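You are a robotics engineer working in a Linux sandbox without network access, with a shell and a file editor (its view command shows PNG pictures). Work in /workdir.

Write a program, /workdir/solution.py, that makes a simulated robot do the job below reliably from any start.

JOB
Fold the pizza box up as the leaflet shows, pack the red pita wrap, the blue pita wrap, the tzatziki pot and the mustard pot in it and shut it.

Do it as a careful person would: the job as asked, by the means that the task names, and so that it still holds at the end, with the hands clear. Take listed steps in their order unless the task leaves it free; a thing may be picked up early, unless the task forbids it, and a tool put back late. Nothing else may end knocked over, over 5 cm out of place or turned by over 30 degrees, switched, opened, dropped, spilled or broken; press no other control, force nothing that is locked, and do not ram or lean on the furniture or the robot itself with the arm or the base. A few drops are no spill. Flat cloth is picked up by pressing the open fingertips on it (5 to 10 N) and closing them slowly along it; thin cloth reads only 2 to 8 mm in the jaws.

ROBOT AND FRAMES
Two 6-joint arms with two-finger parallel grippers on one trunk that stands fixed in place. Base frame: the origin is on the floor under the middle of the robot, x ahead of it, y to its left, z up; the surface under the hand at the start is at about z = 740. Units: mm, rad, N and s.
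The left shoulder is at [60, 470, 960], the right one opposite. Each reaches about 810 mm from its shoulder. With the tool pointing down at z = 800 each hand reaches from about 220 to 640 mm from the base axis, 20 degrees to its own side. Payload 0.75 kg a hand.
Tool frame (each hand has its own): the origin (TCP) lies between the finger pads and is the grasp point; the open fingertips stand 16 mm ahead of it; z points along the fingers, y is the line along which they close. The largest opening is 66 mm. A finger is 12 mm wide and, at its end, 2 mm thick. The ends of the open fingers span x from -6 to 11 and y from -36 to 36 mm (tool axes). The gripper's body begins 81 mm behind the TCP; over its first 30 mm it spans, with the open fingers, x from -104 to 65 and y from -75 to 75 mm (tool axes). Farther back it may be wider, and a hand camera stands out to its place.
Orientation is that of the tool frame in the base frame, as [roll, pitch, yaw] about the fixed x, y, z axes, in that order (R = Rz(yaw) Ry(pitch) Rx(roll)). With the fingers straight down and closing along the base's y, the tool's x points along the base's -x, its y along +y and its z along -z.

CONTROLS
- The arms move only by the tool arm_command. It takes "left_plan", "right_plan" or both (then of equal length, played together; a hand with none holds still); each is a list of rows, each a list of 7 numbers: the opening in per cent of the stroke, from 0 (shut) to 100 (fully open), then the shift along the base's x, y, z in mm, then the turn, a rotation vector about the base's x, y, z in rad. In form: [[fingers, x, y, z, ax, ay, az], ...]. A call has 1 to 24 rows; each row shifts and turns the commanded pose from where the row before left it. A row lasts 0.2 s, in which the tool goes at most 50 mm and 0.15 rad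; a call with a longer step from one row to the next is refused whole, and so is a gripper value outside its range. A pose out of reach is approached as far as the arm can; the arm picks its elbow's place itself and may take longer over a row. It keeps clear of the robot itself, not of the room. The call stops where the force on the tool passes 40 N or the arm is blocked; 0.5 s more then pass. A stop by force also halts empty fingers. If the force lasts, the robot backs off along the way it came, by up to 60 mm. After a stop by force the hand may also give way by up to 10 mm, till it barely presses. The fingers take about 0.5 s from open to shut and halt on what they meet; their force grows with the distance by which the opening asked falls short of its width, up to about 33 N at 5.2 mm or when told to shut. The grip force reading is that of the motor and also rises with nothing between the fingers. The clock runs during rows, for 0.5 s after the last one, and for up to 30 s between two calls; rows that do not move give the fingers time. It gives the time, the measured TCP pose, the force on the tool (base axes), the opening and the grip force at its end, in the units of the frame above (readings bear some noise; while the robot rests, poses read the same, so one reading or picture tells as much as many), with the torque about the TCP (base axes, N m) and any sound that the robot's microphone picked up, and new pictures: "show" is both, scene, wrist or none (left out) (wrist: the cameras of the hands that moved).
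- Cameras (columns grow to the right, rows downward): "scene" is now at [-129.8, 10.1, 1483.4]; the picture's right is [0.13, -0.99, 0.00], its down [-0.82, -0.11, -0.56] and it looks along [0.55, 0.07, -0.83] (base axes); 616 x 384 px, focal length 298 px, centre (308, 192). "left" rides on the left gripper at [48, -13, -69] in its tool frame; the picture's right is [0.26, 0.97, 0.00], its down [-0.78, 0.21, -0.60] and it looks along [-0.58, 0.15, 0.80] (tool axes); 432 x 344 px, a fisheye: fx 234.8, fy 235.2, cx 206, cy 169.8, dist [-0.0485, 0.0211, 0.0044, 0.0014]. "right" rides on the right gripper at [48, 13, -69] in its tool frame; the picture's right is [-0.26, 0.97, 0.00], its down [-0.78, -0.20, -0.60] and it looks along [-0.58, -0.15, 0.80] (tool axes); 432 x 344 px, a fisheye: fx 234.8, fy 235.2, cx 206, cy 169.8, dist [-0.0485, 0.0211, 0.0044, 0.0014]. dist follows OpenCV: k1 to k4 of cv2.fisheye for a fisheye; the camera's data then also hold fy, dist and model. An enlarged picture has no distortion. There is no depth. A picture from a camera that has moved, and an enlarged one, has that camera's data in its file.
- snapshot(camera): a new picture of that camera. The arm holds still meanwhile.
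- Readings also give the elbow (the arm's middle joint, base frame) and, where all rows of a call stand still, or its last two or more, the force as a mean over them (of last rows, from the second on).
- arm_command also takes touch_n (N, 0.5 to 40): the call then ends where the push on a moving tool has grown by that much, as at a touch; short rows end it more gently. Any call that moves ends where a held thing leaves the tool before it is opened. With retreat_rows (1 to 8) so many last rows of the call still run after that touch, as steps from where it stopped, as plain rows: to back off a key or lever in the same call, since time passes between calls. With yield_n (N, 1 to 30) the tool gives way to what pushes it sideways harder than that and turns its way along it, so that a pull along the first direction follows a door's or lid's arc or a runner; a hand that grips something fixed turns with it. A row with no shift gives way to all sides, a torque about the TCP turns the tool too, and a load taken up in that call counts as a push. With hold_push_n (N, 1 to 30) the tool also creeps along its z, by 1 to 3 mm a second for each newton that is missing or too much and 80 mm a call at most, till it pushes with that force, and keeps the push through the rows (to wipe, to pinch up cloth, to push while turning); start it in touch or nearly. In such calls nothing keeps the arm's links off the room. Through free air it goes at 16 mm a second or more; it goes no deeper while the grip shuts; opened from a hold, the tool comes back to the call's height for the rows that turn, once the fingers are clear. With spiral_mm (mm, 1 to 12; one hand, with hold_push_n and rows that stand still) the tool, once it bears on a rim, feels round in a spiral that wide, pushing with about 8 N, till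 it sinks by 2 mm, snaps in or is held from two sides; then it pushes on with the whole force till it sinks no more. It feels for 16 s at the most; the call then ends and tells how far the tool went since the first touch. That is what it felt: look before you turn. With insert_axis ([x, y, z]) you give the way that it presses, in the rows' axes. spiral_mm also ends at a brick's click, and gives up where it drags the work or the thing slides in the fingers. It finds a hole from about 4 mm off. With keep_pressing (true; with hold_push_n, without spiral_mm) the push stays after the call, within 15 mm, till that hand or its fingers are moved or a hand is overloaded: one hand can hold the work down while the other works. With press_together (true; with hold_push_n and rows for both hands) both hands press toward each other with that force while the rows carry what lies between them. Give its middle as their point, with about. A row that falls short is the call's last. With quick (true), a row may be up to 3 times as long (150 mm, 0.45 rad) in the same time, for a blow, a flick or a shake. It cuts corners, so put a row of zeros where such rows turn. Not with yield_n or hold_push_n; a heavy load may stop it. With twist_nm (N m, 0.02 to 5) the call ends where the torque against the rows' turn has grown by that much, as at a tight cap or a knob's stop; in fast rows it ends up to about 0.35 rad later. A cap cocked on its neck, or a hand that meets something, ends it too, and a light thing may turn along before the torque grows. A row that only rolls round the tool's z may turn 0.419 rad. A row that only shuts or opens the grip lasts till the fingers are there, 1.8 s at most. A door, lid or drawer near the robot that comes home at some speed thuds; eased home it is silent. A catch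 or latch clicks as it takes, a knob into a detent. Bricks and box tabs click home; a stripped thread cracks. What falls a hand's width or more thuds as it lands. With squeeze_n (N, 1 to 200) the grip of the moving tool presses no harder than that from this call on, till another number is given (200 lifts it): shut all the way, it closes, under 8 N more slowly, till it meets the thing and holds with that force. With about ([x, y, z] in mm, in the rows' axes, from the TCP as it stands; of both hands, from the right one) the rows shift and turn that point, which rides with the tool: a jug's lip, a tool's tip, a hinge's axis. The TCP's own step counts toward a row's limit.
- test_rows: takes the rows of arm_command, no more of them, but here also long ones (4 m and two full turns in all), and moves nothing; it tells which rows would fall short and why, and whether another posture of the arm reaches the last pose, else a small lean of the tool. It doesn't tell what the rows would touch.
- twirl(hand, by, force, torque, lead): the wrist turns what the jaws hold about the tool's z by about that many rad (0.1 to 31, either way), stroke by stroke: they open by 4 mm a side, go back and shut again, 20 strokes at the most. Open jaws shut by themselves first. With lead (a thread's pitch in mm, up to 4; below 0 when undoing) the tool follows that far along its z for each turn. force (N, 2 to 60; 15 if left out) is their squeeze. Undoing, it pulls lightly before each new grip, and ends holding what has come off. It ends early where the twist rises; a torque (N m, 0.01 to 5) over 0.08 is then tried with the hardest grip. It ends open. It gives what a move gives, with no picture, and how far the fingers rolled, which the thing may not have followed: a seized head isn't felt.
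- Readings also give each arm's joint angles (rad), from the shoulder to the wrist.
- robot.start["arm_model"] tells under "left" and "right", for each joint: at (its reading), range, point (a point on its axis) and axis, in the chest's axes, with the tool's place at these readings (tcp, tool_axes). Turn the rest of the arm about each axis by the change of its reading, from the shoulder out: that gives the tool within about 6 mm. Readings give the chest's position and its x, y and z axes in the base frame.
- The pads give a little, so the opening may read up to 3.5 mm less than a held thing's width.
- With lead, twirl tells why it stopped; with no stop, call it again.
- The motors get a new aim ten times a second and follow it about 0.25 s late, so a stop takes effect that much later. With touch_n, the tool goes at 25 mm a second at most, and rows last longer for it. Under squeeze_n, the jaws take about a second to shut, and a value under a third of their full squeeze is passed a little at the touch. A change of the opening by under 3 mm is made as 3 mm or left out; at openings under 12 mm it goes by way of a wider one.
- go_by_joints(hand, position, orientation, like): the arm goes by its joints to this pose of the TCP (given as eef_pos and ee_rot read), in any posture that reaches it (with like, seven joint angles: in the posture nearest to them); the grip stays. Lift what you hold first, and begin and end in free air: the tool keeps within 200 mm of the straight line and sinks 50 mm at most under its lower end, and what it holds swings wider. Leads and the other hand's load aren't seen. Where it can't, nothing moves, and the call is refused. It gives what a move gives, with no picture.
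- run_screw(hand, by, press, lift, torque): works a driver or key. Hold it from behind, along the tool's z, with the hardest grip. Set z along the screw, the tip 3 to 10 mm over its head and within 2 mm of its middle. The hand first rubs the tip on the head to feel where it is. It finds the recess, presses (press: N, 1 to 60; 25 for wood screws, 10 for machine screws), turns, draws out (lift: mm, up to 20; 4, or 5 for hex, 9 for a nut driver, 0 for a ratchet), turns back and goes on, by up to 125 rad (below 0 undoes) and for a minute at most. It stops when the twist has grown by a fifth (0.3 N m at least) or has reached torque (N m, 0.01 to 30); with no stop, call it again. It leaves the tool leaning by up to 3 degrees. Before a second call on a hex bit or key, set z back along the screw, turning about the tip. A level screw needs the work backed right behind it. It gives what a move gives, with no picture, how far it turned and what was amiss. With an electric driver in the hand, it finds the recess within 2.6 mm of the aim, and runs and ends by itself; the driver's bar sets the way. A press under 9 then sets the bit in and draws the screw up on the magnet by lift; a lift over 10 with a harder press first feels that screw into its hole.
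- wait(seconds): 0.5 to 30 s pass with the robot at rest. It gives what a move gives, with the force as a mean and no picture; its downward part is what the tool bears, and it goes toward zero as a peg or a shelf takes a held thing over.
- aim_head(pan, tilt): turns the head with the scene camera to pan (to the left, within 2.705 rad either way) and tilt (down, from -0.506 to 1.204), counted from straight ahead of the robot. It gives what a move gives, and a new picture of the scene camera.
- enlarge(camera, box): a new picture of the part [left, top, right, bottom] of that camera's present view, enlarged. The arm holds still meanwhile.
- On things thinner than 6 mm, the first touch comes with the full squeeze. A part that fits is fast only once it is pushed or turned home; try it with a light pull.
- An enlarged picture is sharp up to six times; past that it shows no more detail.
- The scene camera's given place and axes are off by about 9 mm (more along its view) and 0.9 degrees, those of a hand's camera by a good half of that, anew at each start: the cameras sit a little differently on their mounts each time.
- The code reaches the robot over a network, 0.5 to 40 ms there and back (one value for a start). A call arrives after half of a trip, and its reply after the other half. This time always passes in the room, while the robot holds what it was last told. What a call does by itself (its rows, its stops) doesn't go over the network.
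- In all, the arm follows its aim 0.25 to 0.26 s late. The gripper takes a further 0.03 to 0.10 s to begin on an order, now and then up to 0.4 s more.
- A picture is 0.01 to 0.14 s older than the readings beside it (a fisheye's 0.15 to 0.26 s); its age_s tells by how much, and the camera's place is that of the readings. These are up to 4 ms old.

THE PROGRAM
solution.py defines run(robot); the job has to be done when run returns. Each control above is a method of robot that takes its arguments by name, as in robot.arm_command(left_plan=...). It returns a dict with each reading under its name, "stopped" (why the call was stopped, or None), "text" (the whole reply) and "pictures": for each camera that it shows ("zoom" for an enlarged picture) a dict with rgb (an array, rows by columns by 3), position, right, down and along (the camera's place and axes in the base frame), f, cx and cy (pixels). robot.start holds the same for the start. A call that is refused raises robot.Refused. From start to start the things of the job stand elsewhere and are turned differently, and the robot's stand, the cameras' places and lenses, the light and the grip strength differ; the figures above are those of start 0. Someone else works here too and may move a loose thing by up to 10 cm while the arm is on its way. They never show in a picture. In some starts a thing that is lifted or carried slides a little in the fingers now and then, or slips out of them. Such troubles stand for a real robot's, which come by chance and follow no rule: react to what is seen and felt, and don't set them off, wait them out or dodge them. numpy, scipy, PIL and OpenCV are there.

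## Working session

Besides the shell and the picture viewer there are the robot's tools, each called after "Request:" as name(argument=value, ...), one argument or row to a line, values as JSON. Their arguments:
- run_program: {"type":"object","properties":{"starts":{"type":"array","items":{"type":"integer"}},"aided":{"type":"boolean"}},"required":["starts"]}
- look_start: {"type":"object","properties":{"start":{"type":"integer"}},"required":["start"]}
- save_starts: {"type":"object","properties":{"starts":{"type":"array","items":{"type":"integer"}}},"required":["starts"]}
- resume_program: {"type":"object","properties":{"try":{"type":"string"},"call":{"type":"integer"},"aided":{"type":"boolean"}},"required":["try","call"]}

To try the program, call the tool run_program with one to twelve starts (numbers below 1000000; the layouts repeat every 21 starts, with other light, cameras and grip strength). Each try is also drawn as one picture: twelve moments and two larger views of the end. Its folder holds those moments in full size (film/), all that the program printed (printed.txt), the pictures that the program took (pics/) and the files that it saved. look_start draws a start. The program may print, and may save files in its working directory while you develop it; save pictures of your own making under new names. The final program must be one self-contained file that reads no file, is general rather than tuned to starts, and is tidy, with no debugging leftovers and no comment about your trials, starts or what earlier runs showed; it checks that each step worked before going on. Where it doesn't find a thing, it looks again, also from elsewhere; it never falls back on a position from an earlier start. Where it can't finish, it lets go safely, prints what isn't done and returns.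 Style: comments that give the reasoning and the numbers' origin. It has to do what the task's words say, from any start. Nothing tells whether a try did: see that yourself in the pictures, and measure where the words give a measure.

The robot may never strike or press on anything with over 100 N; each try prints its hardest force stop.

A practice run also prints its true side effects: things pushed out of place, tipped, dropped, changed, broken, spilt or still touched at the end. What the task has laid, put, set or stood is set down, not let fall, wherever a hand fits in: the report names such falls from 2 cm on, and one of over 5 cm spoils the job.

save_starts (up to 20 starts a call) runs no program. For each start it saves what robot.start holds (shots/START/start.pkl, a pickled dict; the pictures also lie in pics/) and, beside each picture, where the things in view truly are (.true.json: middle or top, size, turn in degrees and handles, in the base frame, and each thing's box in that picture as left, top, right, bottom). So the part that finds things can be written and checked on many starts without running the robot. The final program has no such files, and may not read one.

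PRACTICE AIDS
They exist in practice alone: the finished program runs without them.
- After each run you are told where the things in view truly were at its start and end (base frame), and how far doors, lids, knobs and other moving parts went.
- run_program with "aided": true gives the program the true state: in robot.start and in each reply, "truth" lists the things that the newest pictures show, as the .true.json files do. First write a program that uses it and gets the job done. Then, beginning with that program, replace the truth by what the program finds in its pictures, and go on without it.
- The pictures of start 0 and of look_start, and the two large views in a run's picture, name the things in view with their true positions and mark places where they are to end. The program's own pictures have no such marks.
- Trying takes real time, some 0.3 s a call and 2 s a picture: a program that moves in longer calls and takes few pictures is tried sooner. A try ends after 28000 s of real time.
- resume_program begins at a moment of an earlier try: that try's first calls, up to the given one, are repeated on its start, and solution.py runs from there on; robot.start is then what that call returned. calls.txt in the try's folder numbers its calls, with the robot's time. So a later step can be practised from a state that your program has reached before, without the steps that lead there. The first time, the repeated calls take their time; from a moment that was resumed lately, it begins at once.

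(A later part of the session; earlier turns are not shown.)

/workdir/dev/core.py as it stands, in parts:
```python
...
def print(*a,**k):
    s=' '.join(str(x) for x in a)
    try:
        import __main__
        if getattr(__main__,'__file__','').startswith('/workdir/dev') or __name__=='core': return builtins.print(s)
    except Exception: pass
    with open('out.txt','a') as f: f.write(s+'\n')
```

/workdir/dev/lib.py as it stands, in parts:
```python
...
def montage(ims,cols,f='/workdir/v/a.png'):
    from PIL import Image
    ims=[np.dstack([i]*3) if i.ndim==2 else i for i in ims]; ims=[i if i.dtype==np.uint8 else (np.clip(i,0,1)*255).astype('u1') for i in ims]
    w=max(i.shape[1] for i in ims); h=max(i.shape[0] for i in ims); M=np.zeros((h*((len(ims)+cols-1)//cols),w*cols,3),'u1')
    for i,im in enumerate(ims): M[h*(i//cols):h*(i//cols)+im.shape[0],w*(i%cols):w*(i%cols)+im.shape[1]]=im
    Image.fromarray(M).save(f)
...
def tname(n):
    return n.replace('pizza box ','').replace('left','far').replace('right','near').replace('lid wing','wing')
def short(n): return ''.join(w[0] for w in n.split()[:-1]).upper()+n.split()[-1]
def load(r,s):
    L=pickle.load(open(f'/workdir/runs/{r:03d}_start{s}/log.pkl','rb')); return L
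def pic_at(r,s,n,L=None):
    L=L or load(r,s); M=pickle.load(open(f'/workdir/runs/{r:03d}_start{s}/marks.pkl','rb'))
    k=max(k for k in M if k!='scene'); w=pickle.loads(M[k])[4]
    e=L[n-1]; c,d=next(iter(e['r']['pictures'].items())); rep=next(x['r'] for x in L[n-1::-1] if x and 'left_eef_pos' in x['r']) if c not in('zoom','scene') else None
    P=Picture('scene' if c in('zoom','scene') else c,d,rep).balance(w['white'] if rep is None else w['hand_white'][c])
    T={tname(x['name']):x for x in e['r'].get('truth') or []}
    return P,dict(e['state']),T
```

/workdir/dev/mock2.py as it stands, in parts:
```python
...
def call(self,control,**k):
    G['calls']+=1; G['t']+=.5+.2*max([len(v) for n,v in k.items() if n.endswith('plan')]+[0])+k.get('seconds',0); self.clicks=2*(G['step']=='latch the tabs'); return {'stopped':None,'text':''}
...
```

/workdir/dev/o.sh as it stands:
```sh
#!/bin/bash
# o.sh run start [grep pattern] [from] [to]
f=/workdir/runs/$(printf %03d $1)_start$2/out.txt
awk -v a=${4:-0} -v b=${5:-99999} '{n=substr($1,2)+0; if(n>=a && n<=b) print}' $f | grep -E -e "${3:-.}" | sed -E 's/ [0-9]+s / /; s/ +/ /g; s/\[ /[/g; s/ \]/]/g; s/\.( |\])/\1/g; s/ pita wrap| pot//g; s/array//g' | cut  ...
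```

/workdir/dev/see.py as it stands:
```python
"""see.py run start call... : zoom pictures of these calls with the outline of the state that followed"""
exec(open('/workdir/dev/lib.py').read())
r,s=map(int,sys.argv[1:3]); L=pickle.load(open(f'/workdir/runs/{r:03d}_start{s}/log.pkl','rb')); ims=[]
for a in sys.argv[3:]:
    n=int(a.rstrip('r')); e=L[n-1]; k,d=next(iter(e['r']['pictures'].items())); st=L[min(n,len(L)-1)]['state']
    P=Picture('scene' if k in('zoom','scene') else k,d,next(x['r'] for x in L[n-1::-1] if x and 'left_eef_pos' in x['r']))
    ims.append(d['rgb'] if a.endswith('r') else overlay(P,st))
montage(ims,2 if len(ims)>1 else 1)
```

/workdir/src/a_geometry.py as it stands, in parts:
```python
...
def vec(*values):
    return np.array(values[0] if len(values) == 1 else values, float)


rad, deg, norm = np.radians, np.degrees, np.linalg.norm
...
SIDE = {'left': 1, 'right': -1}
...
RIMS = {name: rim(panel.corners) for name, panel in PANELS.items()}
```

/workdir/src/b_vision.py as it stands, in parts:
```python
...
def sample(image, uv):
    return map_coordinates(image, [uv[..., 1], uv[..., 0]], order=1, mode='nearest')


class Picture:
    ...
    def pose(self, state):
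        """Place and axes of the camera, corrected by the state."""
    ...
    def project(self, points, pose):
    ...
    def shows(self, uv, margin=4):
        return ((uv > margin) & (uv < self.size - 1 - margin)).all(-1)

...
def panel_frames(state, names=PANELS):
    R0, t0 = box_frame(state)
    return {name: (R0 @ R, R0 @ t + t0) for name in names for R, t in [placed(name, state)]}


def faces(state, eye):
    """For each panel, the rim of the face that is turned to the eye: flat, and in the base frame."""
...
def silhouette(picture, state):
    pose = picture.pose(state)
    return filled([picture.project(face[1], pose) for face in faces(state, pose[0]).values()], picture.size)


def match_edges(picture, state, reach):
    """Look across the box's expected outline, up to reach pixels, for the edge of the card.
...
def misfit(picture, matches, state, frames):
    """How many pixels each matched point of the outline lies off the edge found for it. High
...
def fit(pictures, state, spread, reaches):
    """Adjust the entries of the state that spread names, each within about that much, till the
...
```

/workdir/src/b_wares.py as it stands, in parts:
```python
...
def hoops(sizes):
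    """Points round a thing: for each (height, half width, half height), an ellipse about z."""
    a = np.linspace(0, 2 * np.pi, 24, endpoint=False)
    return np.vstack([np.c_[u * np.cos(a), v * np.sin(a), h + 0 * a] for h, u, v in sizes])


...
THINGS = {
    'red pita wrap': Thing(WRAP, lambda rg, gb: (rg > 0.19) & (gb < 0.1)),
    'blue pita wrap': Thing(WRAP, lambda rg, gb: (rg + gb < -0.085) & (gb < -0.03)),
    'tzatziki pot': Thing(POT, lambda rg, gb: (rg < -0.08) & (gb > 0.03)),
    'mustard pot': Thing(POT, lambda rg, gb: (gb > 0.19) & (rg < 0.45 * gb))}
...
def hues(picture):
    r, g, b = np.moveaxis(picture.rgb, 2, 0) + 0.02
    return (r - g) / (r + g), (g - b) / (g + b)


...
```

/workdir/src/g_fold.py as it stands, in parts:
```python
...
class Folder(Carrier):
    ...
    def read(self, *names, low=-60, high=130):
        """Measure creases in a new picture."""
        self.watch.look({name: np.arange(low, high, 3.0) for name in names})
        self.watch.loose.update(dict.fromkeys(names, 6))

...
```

View /workdir/v/a.png

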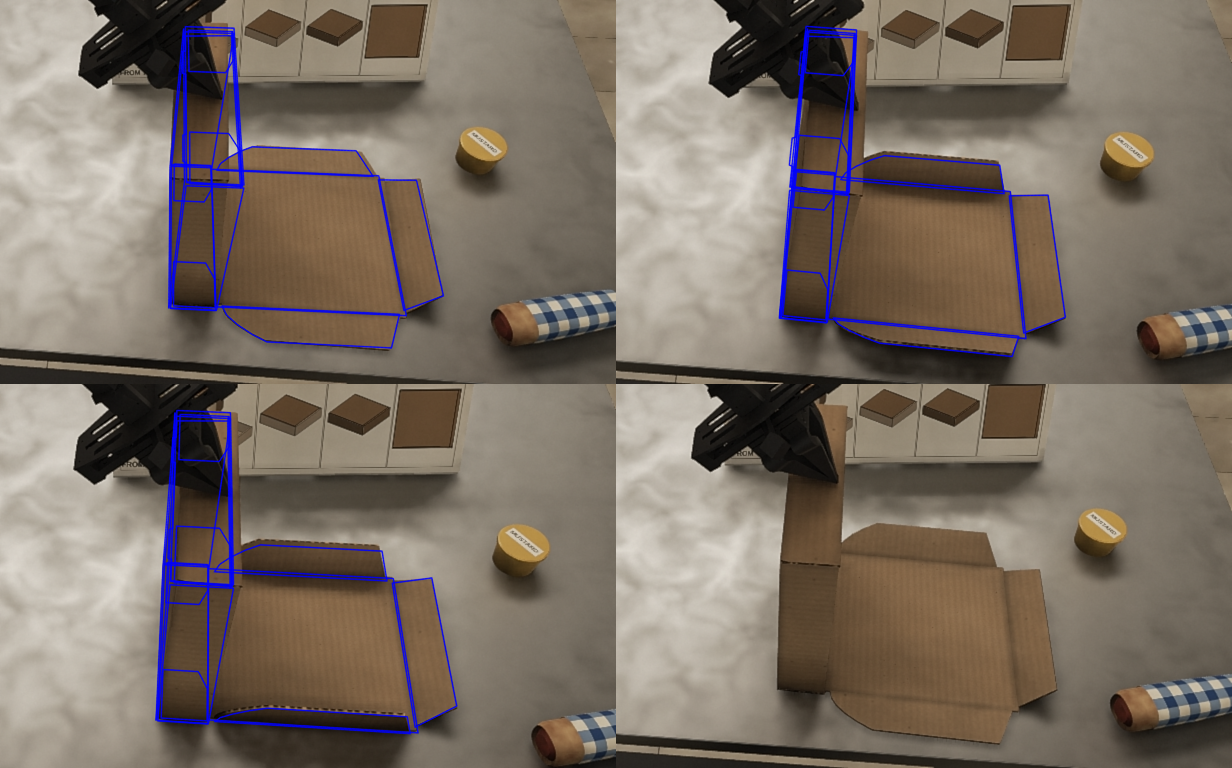

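```bash
cd /workdir && cat > dev/qm.py <<'E'
"""qm.py run start:call[:k=v,...] ... : which outline points fit after a refit with all angles loose"""
exec(open('/workdir/dev/lib.py').read())
r=int(sys.argv[1]); ims=[]
for a in sys.argv[2:]:
    s,n,*o=a.split(':'); s=int(s); n=int(n); L=load(r,s)
    while 'zoom' not in (L[n-1]['r'].get('pictures') or {}): n-=1
    P,st,T=pic_at(r,s,n,L)
    for k in ('far wing','near wing','lid flap'):
        t=next((x['now'] for e in L[n-1::-1] for x in e['r'].get('truth') or [] if tname(x['name'])==k),None)
        if t is not None: st[k]=t
    sp={'x':8,'y':8,'yaw':2,'far wing':4,'near wing':4,'lid flap':4}
    sp.update({'tipped':4} if st.get('tipped') else {'back wall':6,'lid':4})
    st,(q,)=fit([P],st,sp,(16,10,6,4,3,3))
    print(s,n,f'q={q:.2f}',{short(k):round(st[k]) for k in sp},{short(k):round(v['now']) for k,v in T.items() if k in sp or k=='back wall'})
    im=P.data['rgb'].copy(); pose=P.pose(st); mask=silhouette(P,st).astype(np.float32)
    for name,(flat,points,R) in faces(st,pose[0]).items():
        uv=P.project(points,pose); along=P.project(points+RIMS[name][1]@R.T,pose)-uv
        normal=np.c_[along[:,1],-along[:,0]]/(norm(along,axis=1)[:,None]+1e-9); normal*=np.sign((pose[0]-points[0])@R[:,2])
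        keep=RIMS[name][2]&P.shows(uv)&(sample(P.hidden,uv)==0)&(sample(mask,uv+2.5*normal)==0)&(sample(mask,uv+5*normal)==0)
        for u in uv[keep]: cv2.circle(im,tuple(np.round(u).astype(int)),1,(255,0,0),-1)
    m,so=match_edges(P,st,3); res=misfit(P,m,st,panel_frames(st)); found=np.vstack([x[2] for x in m])
    for u,e in zip(found,res): cv2.circle(im,tuple(np.round(u).astype(int)),1,(0,255,0) if abs(e)<1.5 else (255,255,0),-1)
    ims.append(im)
montage(ims,2)
E
python3 dev/qm.py 68 1:544 1:703 5:771 18:744 20:624 11:785
```

```text
1 544 q=0.79 {'x': 403, 'y': 81, 'yaw': 2, 'Fwing': 3, 'Nwing': 2, 'Lflap': 29, 'tipped': 87} {'Bwall': 86}
1 703 q=0.89 {'x': 409, 'y': 100, 'yaw': 1, 'Fwing': 69, 'Nwing': 79, 'Lflap': 30, 'tipped': 92} {'Bwall': 92}
5 771 q=0.55 {'x': 406, 'y': 88, 'yaw': -1, 'Fwing': 69, 'Nwing': 76, 'Lflap': 102, 'Bwall': 25, 'lid': -4} {'Bwall': 24}
18 744 q=0.67 {'x': 409, 'y': 92, 'yaw': 0, 'Fwing': 66, 'Nwing': 76, 'Lflap': 102, 'Bwall': 25, 'lid': -3} {'Lflap': 103, 'Nwing': 76, 'lid': -2, 'Fwing': 70}
20 624 q=0.86 {'x': 409, 'y': 81, 'yaw': 0, 'Fwing': 1, 'Nwing': 1, 'Lflap': 30, 'tipped': 86} {'Bwall': 86}
11 785 q=0.50 {'x': 415, 'y': 111, 'yaw': 0, 'Fwing': 77, 'Nwing': 77, 'Lflap': 102, 'Bwall': 21, 'lid': -3} {'Bwall': 24}
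```

View /workdir/v/a.png

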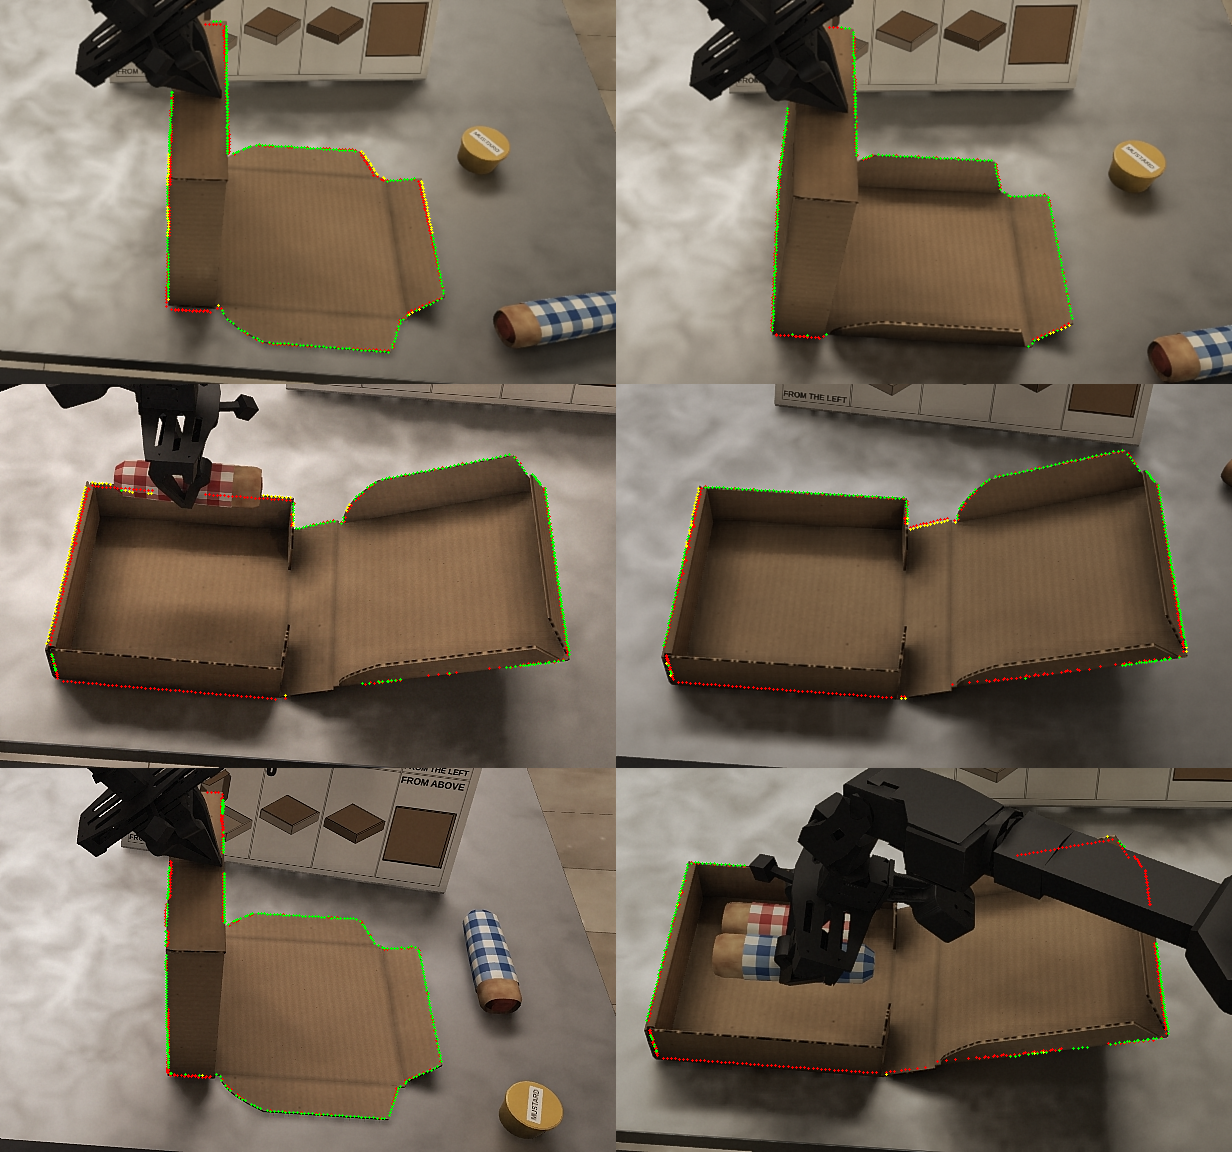

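```bash
cd /workdir && cat > /tmp/p.py <<'E'
exec(open('/workdir/dev/lib.py').read())
for s,n,u,v in ((18,744,170,308),(11,785,150,295),(18,744,420,293)):
    P,st,T=pic_at(68,s,n)
    print(s,'rgb',P.data['rgb'][v-8:v+9:2,u].tolist()); print('brown',P.brown[v-8:v+9,u]); print('card',P.card[v-8:v+9,u]); print('hid',P.hidden[v-8:v+9,u])
E
python3 /tmp/p.py; bash dev/o.sh 68 11 "" 747 866 | cut -c1-170; bash dev/o.sh 68 19 "" 940 1035 | cut -c1-170
```

```text
18 rgb [[35, 25, 15], [34, 25, 15], [31, 21, 13], [24, 17, 10], [22, 16, 11], [28, 23, 19], [33, 27, 22], [33, 28, 21], [39, 33, 26]]
brown [0.41 0.4  0.39 0.37 0.36 0.32 0.29 0.25 0.21 0.19 0.17 0.18 0.2  0.22 0.23 0.24 0.24]
card [1.   1.   1.   1.   1.   1.   1.   1.   1.   0.8  0.5  0.53 0.64 0.79 0.82 0.73 0.58]
hid [0. 0. 0. 0. 0. 0. 0. 0. 0. 0. 0. 0. 0. 0. 0. 0. 0.]
11 rgb [[43, 32, 19], [40, 30, 18], [37, 27, 17], [35, 25, 15], [33, 23, 14], [29, 22, 14], [21, 15, 10], [25, 21, 16], [25, 20, 15]]
brown [0.46 0.45 0.43 0.41 0.4  0.39 0.38 0.36 0.35 0.33 0.3  0.27 0.22 0.18 0.16 0.16 0.18]
card [1.   1.   1.   1.   1.   1.   1.   1.   1.   1.   1.   1.   1.   1.   0.72 0.7  0.89]
hid [0. 0. 0. 0. 0. 0. 0. 0. 0. 0. 0. 0. 0. 0. 0. 0. 0.]
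18 rgb [[51, 37, 24], [54, 41, 27], [53, 40, 26], [50, 38, 27], [27, 21, 14], [32, 27, 23], [30, 26, 21], [30, 26, 21], [31, 27, 22]]
brown [0.54 0.54 0.54 0.54 0.53 0.51 0.46 0.37 0.27 0.2  0.17 0.16 0.16 0.16 0.16 0.16 0.16]
card [1.   1.   1.   1.   1.   1.   1.   1.   1.   0.7  0.26 0.19 0.26 0.32 0.3  0.25 0.21]
hid [0. 0. 0. 0. 0. 0. 0. 0. 1. 1. 1. 1. 1. 1. 1. 1. 1.]
#747 look! [410.3 93.9 -0.2] q=0.63 [-1.7 -3.1 -0.2] Bwall=28
#747 == pack the red
#748 look [410.3 93.8 -0.2] q=0.73 [-1.7 -3.2 -0.2]
#750 find red [394.4 537.9 179.2] 1.0 err [-0.6 1.9] -1 z=757.0 tilt=0
#753 wrist red left (0, 0) 184.5 [-3.2 -2.6 0.1] 0.9 err [-3.8 -0.7] -1 z=757.0 tilt=0
#758 grip 38.5 [1.9 0.8 2.1]
#759 grip 38.5 [1.1 -1.8 2.1]
#760 look [410.3 93.8 -0.2] q=0.50 [-1.7 -3.2 -0.2]
#762 look [408.7 94.2 -0.5] q=0.78 [-3.3 -2.8 -0.5]
#765 grip 38.5 [1 -0.9 1.3]
#770 look [410.3 93.8 -0.2] q=0.71 [-1.7 -3.2 -0.2]
#772 find red [465.9 92.4 89.7] 1.0 err [0.9 -0.6] -0 z=760.0 tilt=0
#772 == pack the blue
#773 look [410.2 94 -0.2] q=0.67 [-1.8 -3 -0.2]
#775 find blue [395.5 -467.5 135.8] 0.9 err [-0.5 -8.5] 2 z=757.0 tilt=0
#778 wrist blue right (20, 0) 143.7 [-4.3 6.1 -2.1] 1.0 err [-4.8 -2.4] -0 z=757.0 tilt=0
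#783 grip 37.7 [1.9 -0.4 2.4]
#784 grip 37.7 [0 3.2 1.1]
#785 look [410.2 94 -0.2] q=0.49 [-6.8 -19 0.8]
#787 look [408 114 -8.2] q=0.49 [-9 1 -7.2]
#787 SETBACK pack the blue the box is not to be seen as expected
#792 == pack the blue
#793 look [408 114 -8.2] q=0.01 [15 291 -18.2] Bwall=26/1 Lflap=102/83 Nwing=81/67
#795 look [396 -189 -0.2] q=0.55 [3 -12 -10.2] Bwall=26/1 Lflap=102/83 Nwing=81/67
#795 SETBACK pack the blue the box is not to be seen as expected
#796 == pack the blue
#797 look [390.5 -181.3 8.8] q=0.56 [-2.5 -4.3 -1.2] Bwall=10/1 Lflap=102/83 Nwing=81/67
#799 find blue [402 -472.2 132.6] 0.7 err [5 -12.2] 3 z=760.0 tilt=0
#802 wrist blue right (0, 0) 197.2 [-8.3 9.2 -3.1] 1.0 err [-3.3 -3] -0 z=760.0 tilt=0
#807 grip 38.5 [0.5 -1.2 1.5]
#808 grip 38.5 [0 3.1 1]
#809 look [390.3 -182.1 9] q=0.60 [-2.7 -5.1 -1] Bwall=10/1
#812 grip 38.5 [-1 0.4 0.7]
#817 look [390.3 -182.1 9] q=0.49 [-2.7 -5.1 -1] Bwall=10/1 Lflap=102/83 Nwing=81/67
#819 look [390.4 -181.8 8.9] q=0.58 [-2.6 -4.8 -1.1] Lflap=102/83 Nwing=81/67
#821 find blue [345.4 -196.8 98.6] 0.9 err [2.4 -5.8] -0 z=760.0 tilt=0
#821 == pack the tzatziki
#822 look [390.4 -181.8 8.9] q=0.49 [-2.6 -4.8 -1.1] Lflap=102/83 Nwing=81/67
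#824 look [390.5 -181.6 8.9] q=0.56 [-2.5 -4.6 -1.1] Lflap=102/83 Nwing=81/67
#826 find tzatziki [575.5 432.3 -2.9] 1.0 err [-4.5 0.3] 0 z=756.0 tilt=0
#826 aside tzatziki [575.5 432.3 -2.9] [570 430 0]
#829 wrist tzatziki left (0, 0) 234.0 [0.5 -2.8 18.9] 1.0 err [-4 -2.4] 0 z=756.0 tilt=0
#834 grip 48.6 [2.7 0 4]
#835 grip 48.6 [-0 -0.7 2.7]
#838 grip 48.6 [-0.2 -0.4 0.5]
#842 SETBACK pack the tzatziki no hand can carry the tzatziki there
#843 == pack the tzatziki
#844 look [390.4 -181.9 9] q=0.60 [-2.6 -4.9 -1] Lflap=102/83 Nwing=81/67
#846 find tzatziki [568.7 432.1 14.5] 1.0 err [-4.3 0.1] 0 z=756.0 tilt=0
#846 aside tzatziki [568.7 432.1 14.5] [570 430 0]
#849 wrist tzatziki left (0, 0) 234.2 [0.3 -2.5 4.3] 1.0 err [-4 -2.4] 0 z=756.0 tilt=0
#854 grip 48.6 [2.6 0 3.7]
#855 grip 48.6 [2.8 0 5.5]
#858 grip 48.6 [0.2 -0.1 -0]
#862 SETBACK pack the tzatziki no hand can carry the tzatziki there
#863 == pack the tzatziki
#864 look [390.4 -181.9 9] q=0.49 [-2.6 -4.9 -1] Lflap=102/83 Nwing=81/67
#866 look [390 -180 9] q=0.55 [-3 -3 -1] Lflap=102/83 Nwing=81/67
#866 SETBACK pack the tzatziki the box is not to be seen as expected
#940 look! [407.3 92.7 0.2] q=0.72 [0.3 1.7 0.2] Bwall=27
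#940 == pack the red
#941 look [406.9 92.7 -0] q=0.83 [-0.1 1.7 -0]
#943 find red [527.8 490.3 91.4] 1.0 err [-3.2 5.3] 1 z=757.0 tilt=0
#946 wrist red left (0, 0) 185.8 [2.3 -3.2 -1.9] 1.0 err [-0.9 2.1] -0 z=757.0 tilt=0
#951 grip 38.8 [3.5 1.1 5]
#952 grip 38.8 [-2.1 -1.9 0.7]
#953 look [406.5 92.6 0] q=0.75 [-0.5 1.6 0]
#956 grip 38.8 [2 0.4 1.4]
#961 look [407.2 92.6 -0] q=0.83 [0.2 1.6 -0]
#963 find red [460.2 93.1 88.8] 1.0 err [2.2 3.1] -1 z=760.0 tilt=0
#963 == pack the blue
#964 look [407.3 92.6 -0.1] q=0.83 [0.3 1.6 -0.1]
#966 find blue [682.5 -398.3 97.2] 0.9 err [0.5 -1.3] 3 z=757.0 tilt=0
#969 wrist blue right (-30, -20) -80.6 [2.1 -6.2 -3.2] 0.9 err [2.6 -7.5] 0 z=757.0 tilt=0
#971 landed ('right', ([0.1, 1.8, -2.7]))
#974 grip 41.5 [-0.6 -0.2 2.8]
#976 grip 37.2 [-4.9 0.7 -1.7]
#977 look [407.3 92.6 -0.1] q=0.09 [33.3 -19.4 14.9]
#979 look [374.3 113.7 -14.1] q=0.60 [0.3 1.7 0.9]
#982 landed ('right', ([2.9, 3.9, 10.5]))
#982 grip 37.5 [2.9 3.9 10.5]
#987 look [374.4 113.6 -14] q=0.62 [0.4 1.6 1]
#989 find blue [337.9 112.1 256.7] 0.9 err [2.9 4.1] 1 z=760.0 tilt=0
#989 == pack the tzatziki
#990 look [374.4 113.6 -14] q=0.62 [0.4 1.6 1]
#992 find tzatziki [305.9 436.1 8.4] 1.0 err [-4.1 1.1] 0 z=756.0 tilt=0
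#995 wrist tzatziki left (0, 0) 214.1 [1.8 1.8 -8.5] 1.0 err [-2.4 2.9] 0 z=756.0 tilt=0
#1000 grip 49.5 [1.1 -0.8 0.7]
#1001 grip 49.5 [-2.1 1.7 -0.9]
#1002 look [373.2 113 -14.1] q=0.57 [-0.8 1 0.9]
#1005 grip 49.5 [-0.1 0.7 -1.1]
#1011 look [374.4 113.5 -14] q=0.63 [0.4 1.5 1]
#1013 find tzatziki [386.6 147 8.6] 1.0 err [2.6 3] 0 z=759.0 tilt=0
#1013 == pack the mustard
#1014 look [374.4 113.5 -14] q=0.62 [0.4 1.5 1]
#1016 find mustard [310.6 -394.3 8.8] 1.0 err [0.6 0.7] 0 z=756.0 tilt=0
#1016 aside mustard [310.6 -394.3 8.8] [310 -395 0]
#1019 wrist mustard right (0, 0) 230.6 [1.6 -1.8 17.9] 1.0 err [2.3 -1.2] 0 z=756.0 tilt=0
#1024 grip 49.5 [0.5 0.7 0.7]
#1025 grip 49.5 [-0.2 0.5 -0.6]
#1028 grip 49.5 [0.2 0.2 -0]
#1032 SETBACK pack the mustard no hand can carry the mustard there
#1033 == pack the mustard
#1034 look [374.4 113.5 -14.1] q=0.63 [0.4 1.5 0.9]
```

```bash
cd /workdir && cat > /tmp/p.py <<'E'
exec(open('/workdir/dev/lib.py').read())
import re
H=np.zeros((2,14,12))
for s in (1,2,5,6,7,10,11,15,16,18,19,20):
    L=load(68,s); txt=open(f'/workdir/runs/068_start{s}/out.txt').read()
    ns=[int(m[1]) for m in re.finditer(r'#(\d+) \d+s  look!? .*q=(0\.[7-9]|1\.)',txt)]; ns=ns[-24::3]
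    for n in ns:
        P,_,T=pic_at(68,s,n,L); st=L[min(n,len(L)-1)]['state']; m=silhouette(P,st)
        r,g,b=np.moveaxis(P.rgb,2,0); light=P.rgb.mean(2); share=(r-b)/(r+b+0.03)
        ins=(cv2.erode(m,np.ones((9,9)))>0)&(P.hidden==0); out=(cv2.dilate(m,np.ones((61,61)))>0)&(cv2.dilate(m,np.ones((11,11)))==0)&(P.hidden==0)
        for k,z in enumerate((ins,out)):
            H[k]+=np.histogram2d(light[z],share[z],[np.r_[0,.08,.11,.14,.17,.2,.25,.3,.35,.4,.5,.6,.7,.85,3],np.r_[-1,.05,.08,.11,.14,.17,.2,.23,.26,.29,.32,.36,1]])[0]
np.set_printoptions(precision=0,suppress=True,linewidth=200)
print('share edges -1,.05,.08,.11,.14,.17,.2,.23,.26,.29,.32,.36,1')
for i,l in enumerate((0,.08,.11,.14,.17,.2,.25,.3,.35,.4,.5,.6,.7,.85)): print(l,'card',(H[0,i]/1000).round().astype(int).tolist(),'table',(H[1,i]/1000).round().astype(int).tolist())
E
python3 /tmp/p.py; python3 dev/see.py 68 16 997r
```

```text
share edges -1,.05,.08,.11,.14,.17,.2,.23,.26,.29,.32,.36,1
0 card [0, 0, 0, 0, 0, 0, 0, 1, 1, 0, 0, 0] table [0, 0, 0, 0, 0, 0, 0, 0, 0, 0, 0, 0]
0.08 card [0, 0, 0, 0, 0, 0, 1, 2, 3, 3, 2, 1] table [0, 0, 0, 0, 0, 0, 0, 0, 0, 0, 0, 0]
0.11 card [0, 0, 0, 0, 0, 0, 1, 4, 13, 13, 5, 3] table [0, 0, 0, 1, 0, 0, 0, 0, 0, 0, 0, 0]
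0.14 card [0, 0, 0, 0, 0, 0, 1, 7, 32, 31, 7, 3] table [0, 0, 1, 3, 3, 4, 1, 0, 0, 0, 0, 0]
0.17 card [0, 0, 0, 0, 0, 0, 1, 13, 61, 55, 11, 3] table [0, 0, 4, 5, 20, 12, 0, 0, 0, 0, 0, 0]
0.2 card [0, 0, 0, 0, 0, 1, 4, 48, 147, 95, 22, 3] table [0, 3, 21, 75, 66, 3, 0, 0, 0, 0, 0, 0]
0.25 card [2, 0, 0, 0, 0, 1, 9, 96, 162, 56, 11, 1] table [3, 7, 36, 62, 6, 0, 0, 0, 0, 1, 0, 0]
0.3 card [2, 0, 0, 0, 0, 2, 17, 128, 104, 24, 1, 0] table [6, 16, 31, 16, 0, 0, 0, 0, 0, 1, 0, 0]
0.35 card [1, 0, 0, 0, 1, 3, 33, 173, 35, 3, 0, 0] table [5, 29, 25, 4, 1, 0, 0, 0, 0, 0, 0, 0]
0.4 card [2, 0, 1, 1, 1, 8, 214, 663, 25, 1, 0, 1] table [32, 55, 7, 1, 2, 0, 0, 1, 2, 0, 0, 0]
0.5 card [1, 1, 1, 1, 1, 13, 1266, 1872, 3, 1, 0, 0] table [153, 45, 8, 0, 0, 0, 0, 0, 0, 0, 0, 0]
0.6 card [3, 1, 1, 0, 0, 81, 957, 265, 1, 0, 0, 0] table [376, 31, 7, 0, 0, 0, 0, 0, 0, 0, 0, 0]
0.7 card [4, 1, 1, 0, 0, 1, 2, 0, 0, 0, 0, 0] table [813, 9, 1, 0, 0, 0, 0, 0, 0, 0, 0, 0]
0.85 card [6, 1, 0, 0, 0, 0, 0, 0, 0, 0, 0, 0] table [1508, 0, 0, 0, 0, 0, 0, 0, 0, 0, 0, 0]
```

View /workdir/v/a.png

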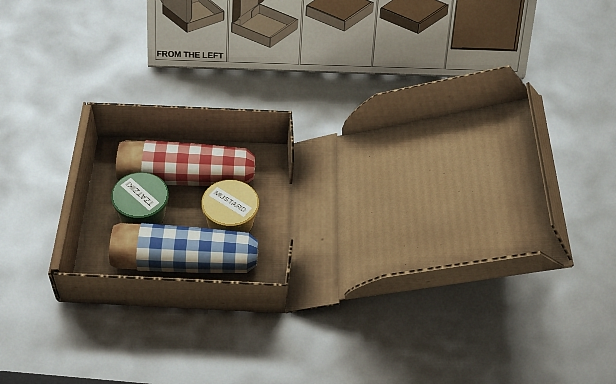

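```bash
cd /workdir && cat > /tmp/p.py <<'E'
exec(open('/workdir/dev/lib.py').read())
import re
P,st,T=pic_at(68,16,997); rg,gb=hues(P)
for nm,(u,v) in dict(lid=(232,186),lid2=(222,213),side=(232,227),card=(430,190),cardsh=(230,165),wall=(180,115),bread=(124,245),bread2=(128,160)).items(): print(nm,P.data['rgb'][v,u],round(rg[v,u],3),round(gb[v,u],3),round(P.rgb[v,u].mean(),2))
# lid colours and card colours over the starts
for s in (1,2,5,6,7,10,11,15,16,18,19,20):
    L=load(68,s); out=[]; C=[]
    ns=[i+1 for i,e in enumerate(L) if 'zoom' in (e['r'].get('pictures') or {}) and any(x['name']=='mustard pot' for x in e['r'].get('truth') or [])]
    for n in [ns[3],ns[-1]]:
        P,st,T=pic_at(68,s,n,L); rg,gb=hues(P); c=vec(T['mustard pot']['centre'])+(0,0,16)
        uv=P.project(hoops([(0,19,19)])+c,P.pose(st)); a,b=sample(rg,uv),sample(gb,uv); k=b>np.median(b)
        m=(cv2.erode(silhouette(P,st),np.ones((9,9)))>0)&(P.hidden==0)&(P.rgb.mean(2)>0.12)
        out.append(f'lid rg {np.median(a[k]):.3f} gb {np.median(b[k]):.3f} | card rg {np.percentile(rg[m],[5,50]).round(3)} gb {np.percentile(gb[m],[50,98]).round(3)} gb-rg {np.percentile((gb-rg)[m],[50,99]).round(3)}')
    print(s,out[0],'\n  ',out[1])
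E
python3 /tmp/p.py
```

```text
lid [196 187 134] 0.04 0.159 0.85
lid2 [195 183 129] 0.045 0.167 0.85
side [35 25 10] 0.166 0.359 0.11
card [145 121  90] 0.097 0.137 0.6
cardsh [142  66  57] 0.342 0.059 0.48
wall [82 62 46] 0.14 0.145 0.31
bread [164 135  98] 0.105 0.155 0.66
bread2 [164 138 100] 0.101 0.155 0.66
1 lid rg 0.087 gb 0.262 | card rg [0.09 0.1 ] gb [0.13 0.14] gb-rg [0.04 0.04] 
   lid rg 0.084 gb 0.158 | card rg [0.05 0.1 ] gb [0.14 0.17] gb-rg [0.04 0.06]
2 lid rg 0.034 gb 0.043 | card rg [0.09 0.09] gb [0.14 0.14] gb-rg [0.04 0.05] 
   lid rg 0.023 gb 0.025 | card rg [0.09 0.1 ] gb [0.14 0.17] gb-rg [0.04 0.05]
5 lid rg 0.105 gb 0.312 | card rg [0.09 0.1 ] gb [0.13 0.14] gb-rg [0.03 0.04] 
   lid rg 0.018 gb 0.023 | card rg [0.09 0.1 ] gb [0.13 0.18] gb-rg [0.03 0.05]
6 lid rg 0.006 gb 0.011 | card rg [0.07 0.08] gb [0.12 0.13] gb-rg [0.05 0.06] 
   lid rg 0.004 gb 0.010 | card rg [0.07 0.08] gb [0.13 0.17] gb-rg [0.05 0.06]
7 lid rg 0.010 gb 0.013 | card rg [0.09 0.1 ] gb [0.13 0.14] gb-rg [0.03 0.04] 
   lid rg 0.013 gb 0.019 | card rg [0.09 0.1 ] gb [0.13 0.17] gb-rg [0.03 0.04]
10 lid rg 0.124 gb 0.262 | card rg [0.09 0.1 ] gb [0.12 0.13] gb-rg [0.03 0.04] 
   lid rg 0.007 gb 0.007 | card rg [0.09 0.1 ] gb [0.13 0.16] gb-rg [0.03 0.05]Traceback (most recent call last):
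  File "/tmp/p.py", line 13, in <module>
    out.append(f'lid rg {np.median(a[k]):.3f} gb {np.median(b[k]):.3f} | card rg {np.percentile(rg[m],[5,50]).round(3)} gb {np.percentile(gb[m],[50,98]).round(3)} gb-rg {np.percentile((gb-rg)[m],[50,99]).round(3)}')
                                                                                  ~~~~~~~~~~~~~^^^^^^^^^^^^^^
    return _quantile_unchecked(
        a, q, axis, out, overwrite_input, method, keepdims, weights)
    return _ureduce(a,
                    func=_quantile_ureduce_func,
    ...<5 lines>...
                    overwrite_input=overwrite_input,
                    method=method)
    r = func(a, **kwargs)
    result = _quantile(arr,
                       quantiles=q,
    ...<2 lines>...
                       out=out,
                       weights=wgt)
    slices_having_nans = np.isnan(arr[-1, ...])
                                  ~~~^^^^^^^^^
IndexError: index -1 is out of bounds for axis 0 with size 0
```

```bash
cd /workdir && ls dev; for s in 1 2 5 6 7 10 11 15 16 18 19 20; do echo "-- $s: $(grep -v 'stands at only\|not to be seen as\|tabs have\|no hand can' runs/068_start$s/printed.txt | cut -c1-110 | head -5 | tr '\n' '|')"; done; bash dev/o.sh 68 7 "" 95 125 | cut -c1-150; bash dev/o.sh 68 10 "" 505 522 | cut -c1-220; bash dev/o.sh 68 5 "mustard" 0 150 | cut -c1-150
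```

```text
an1.py
box.py
cal.pkl
cal1.py
calls.py
carve.py
coll.py
core.py
e1.py
e10.py
e2.py
e3.py
e4.py
e5.py
e6.py
e7.py
e8.py
e9.py
err.py
f1.py
fit0.py
fr.py
fr2.py
fr3.py
id1.py
id2.py
id3.py
j.py
last.sh
lay.pkl
lay.py
lf.py
lib.py
mk.sh
mock.py
mock2.py
mockall.sh
mont.py
montage.py
o.sh
old_pry.py
qm.py
rect.py
refit.py
region.py
res.sh
see.py
seq.py
stiff.py
t1.py
tp.py
tr.py
vox.npz
-- 1: Not done: fold the near wing, fold the lid flap, lower the tray, pack the red pita wrap, pack the blue pita wr|
-- 2: Not done: latch the tabs, fold the back wall, lift the lid flap, lift the far wing, lift the near wing, fold t|
-- 5: make room: the mustard pot is not under the hand|lift the far side: stopped in row 4 (left hand): the force on the tool passed its limit at 40 N (the readings |fold the near back ear: stopped in row 17 (left hand): the arm was blocked (hand on something outside); the co|Not done: pack the red pita wrap, pack the blue pita wrap, pack the tzatziki pot, pack the mustard pot, shut t|
-- 6: lift the far side: stopped in row 3 (left hand): the force on the tool passed its limit at 40 N (the readings |Not done: latch the tabs, fold the back wall, lift the lid flap, lift the far wing, lift the near wing, fold t|
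-- 7: make room: stopped in row 9 (right hand): the held thing left the tool; the commanded pose is now the measured|raise the front wall: stopped in row 6 (left hand): the force on the tool passed its limit at 40 N (the readin|Not done: latch the tabs, fold the back wall, lift the lid flap, lift the far wing, lift the near wing, fold t|
-- 10: raise the front wall: stopped in row 16 (left hand): the held thing left the tool; the commanded pose is now t|Not done: latch the tabs, fold the back wall, lift the lid flap, lift the far wing, lift the near wing, fold t|
-- 11: Not done: pack the tzatziki pot, pack the mustard pot, shut the lid|
-- 15: Not done: latch the tabs, fold the back wall, lift the lid flap, lift the far wing, lift the near wing, fold t|
-- 16: pack the mustard pot: the mustard pot is not to be seen|pack the mustard pot: the mustard pot is not to be seen|pack the mustard pot: the mustard pot is not to be seen|pack the mustard pot: the mustard pot is not to be seen|Not done: pack the mustard pot, shut the lid|
-- 18: Not done: pack the red pita wrap, pack the blue pita wrap, pack the tzatziki pot, pack the mustard pot, shut t|
-- 19: lift the near side: stopped in row 9 (left hand): the force on the tool passed its limit at 40 N (the readings|Not done: pack the mustard pot, shut the lid|
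-- 20: Not done: fold the near wing, fold the lid flap, lower the tray, pack the red pita wrap, pack the blue pita wr|
#95 survey [1 1 1 1 1 0.9 1 1 1 1 1 1 1 1 1 1 1 1 1 1 1 1 1 1 1 1 1 1 1 1] [1.2 0.3 0 -4.5 0.6 0.6] [0.4 -0.2 0 -0.5 -0 -0.1]
#95 == make room
#97 look [434.5 206.2 0.2] q=1.00 [-2.5 5.2 0.2]
#99 find red [299.5 518.9 101] 0.9 err [-2.5 8.9] 1 z=757.0 tilt=0
#100 find blue [548 -335.7 58.3] 1.0 err [-2 3.3] 1 z=757.0 tilt=0
#101 find tzatziki [397.7 493.1 12.4] 1.0 err [-3.3 6.1] 0 z=756.0 tilt=0
#102 find mustard [276.7 -369.7 -2.5] 0.9 err [-1.3 3.3] 0 z=756.0 tilt=0
#102 aside blue [548 -335.7 58.3] [550 -395 0]
#105 wrist blue right (-10, 0) 225.7 [5 2.2 0.2] 0.9 err [3.1 5.5] 2 z=757.0 tilt=0
#107 landed ('right', ([1.2, -2.7, -0.1]))
#110 grip 36.6 [2.5 3.7 4.5]
#111 STOP stopped in row 9 (right hand): the held thing left the tool; the commanded pose is now the measured one
#111 SETBACK make room stopped in row 9 (right hand): the held thing left the tool; the commanded pose is now the measured one
#113 == make room
#115 look [434.5 206.2 0.2] q=1.00 [-2.5 5.2 0.2]
#117 find red [299.4 518.8 101.1] 0.9 err [-2.6 8.8] 1 z=757.0 tilt=0
#118 find blue [546.9 -373 389] 1.0 err [-1.1 4] 2 z=757.0 tilt=0
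#119 find tzatziki [397.5 493.2 12.5] 1.0 err [-3.5 6.2] 0 z=756.0 tilt=0
#120 find mustard [276.7 -369.5 -2.5] 0.9 err [-1.3 3.5] 0 z=756.0 tilt=0
#120 aside blue [546.9 -373 389] [550 -395 0]
#123 wrist blue right (-10, 0) 225.7 [7 0.8 -1] 0.9 err [5.9 4.9] 1 z=757.0 tilt=0
#518 STOP stopped in row 16 (left hand): the held thing left the tool; the commanded pose is now the measured one
#518 SETBACK raise the front wall stopped in row 16 (left hand): the held thing left the tool; the commanded pose is now the measured one
#520 == raise the front wall
#521 look [398.7 136.7 2] q=0.84 [0.7 -1.3 -0]
#99 find mustard [303 -349.2 -2.8] 1.0 err [1 -0.2] 0 z=756.0 tilt=0
#115 aside mustard [303 -349.2 -2.8] [310 -395 0]
#118 wrist mustard right (0, 0) 230.8 None 0.0 
#118 SETBACK make room the mustard is not under the hand
#127 find mustard [300.2 -430.9 9.9] 1.0 err [1.2 0.1] 0 z=756.0 tilt=0
```

```bash
cd /workdir && cat > /tmp/p.py <<'E'
exec(open('/workdir/dev/lib.py').read())
# jumps of things that the robot did not cause: true place changes between successive sightings
for s in (1,2,5,6,7,10,11,15,16,18,19,20):
    L=load(68,s); last={}; out=[]
    for i,e in enumerate(L):
        for x in e['r'].get('truth') or []:
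            n=x['name']
            if n in THINGS or n=='pizza box':
                c=vec(x['centre']); g=[e['r'].get(h+'_eef_pos') for h in SIDE] if 'left_eef_pos' in e['r'] else None
                rep=next(y['r'] for y in L[i::-1] if 'left_eef_pos' in y['r']); d=min(norm(vec(rep[h+'_eef_pos'])-c) for h in SIDE)
                if n in last and norm(c[:2]-last[n][0][:2])>25 and i-last[n][1]<12 and c[2]<765 and last[n][0][2]<765 and min(d,last[n][2])>(45 if n in THINGS else 0) and (n in THINGS or i<60): out.append(f'#{last[n][1]+1}-{i+1} {short(n)} {(c-last[n][0])[:2].round()} d={d:.0f}')
                last[n]=c,i,d
    print(s,out[:5])
E
python3 /tmp/p.py
```

```text
1 []
2 []
5 ['#115-116 Mpot [ -2. -64.] d=102']
6 []
7 []
10 []
11 ['#787-788 RPwrap [ -22. -279.] d=305']
15 []
16 []
18 []
19 ['#975-976 RPwrap [-34.   7.] d=113']
20 []
```

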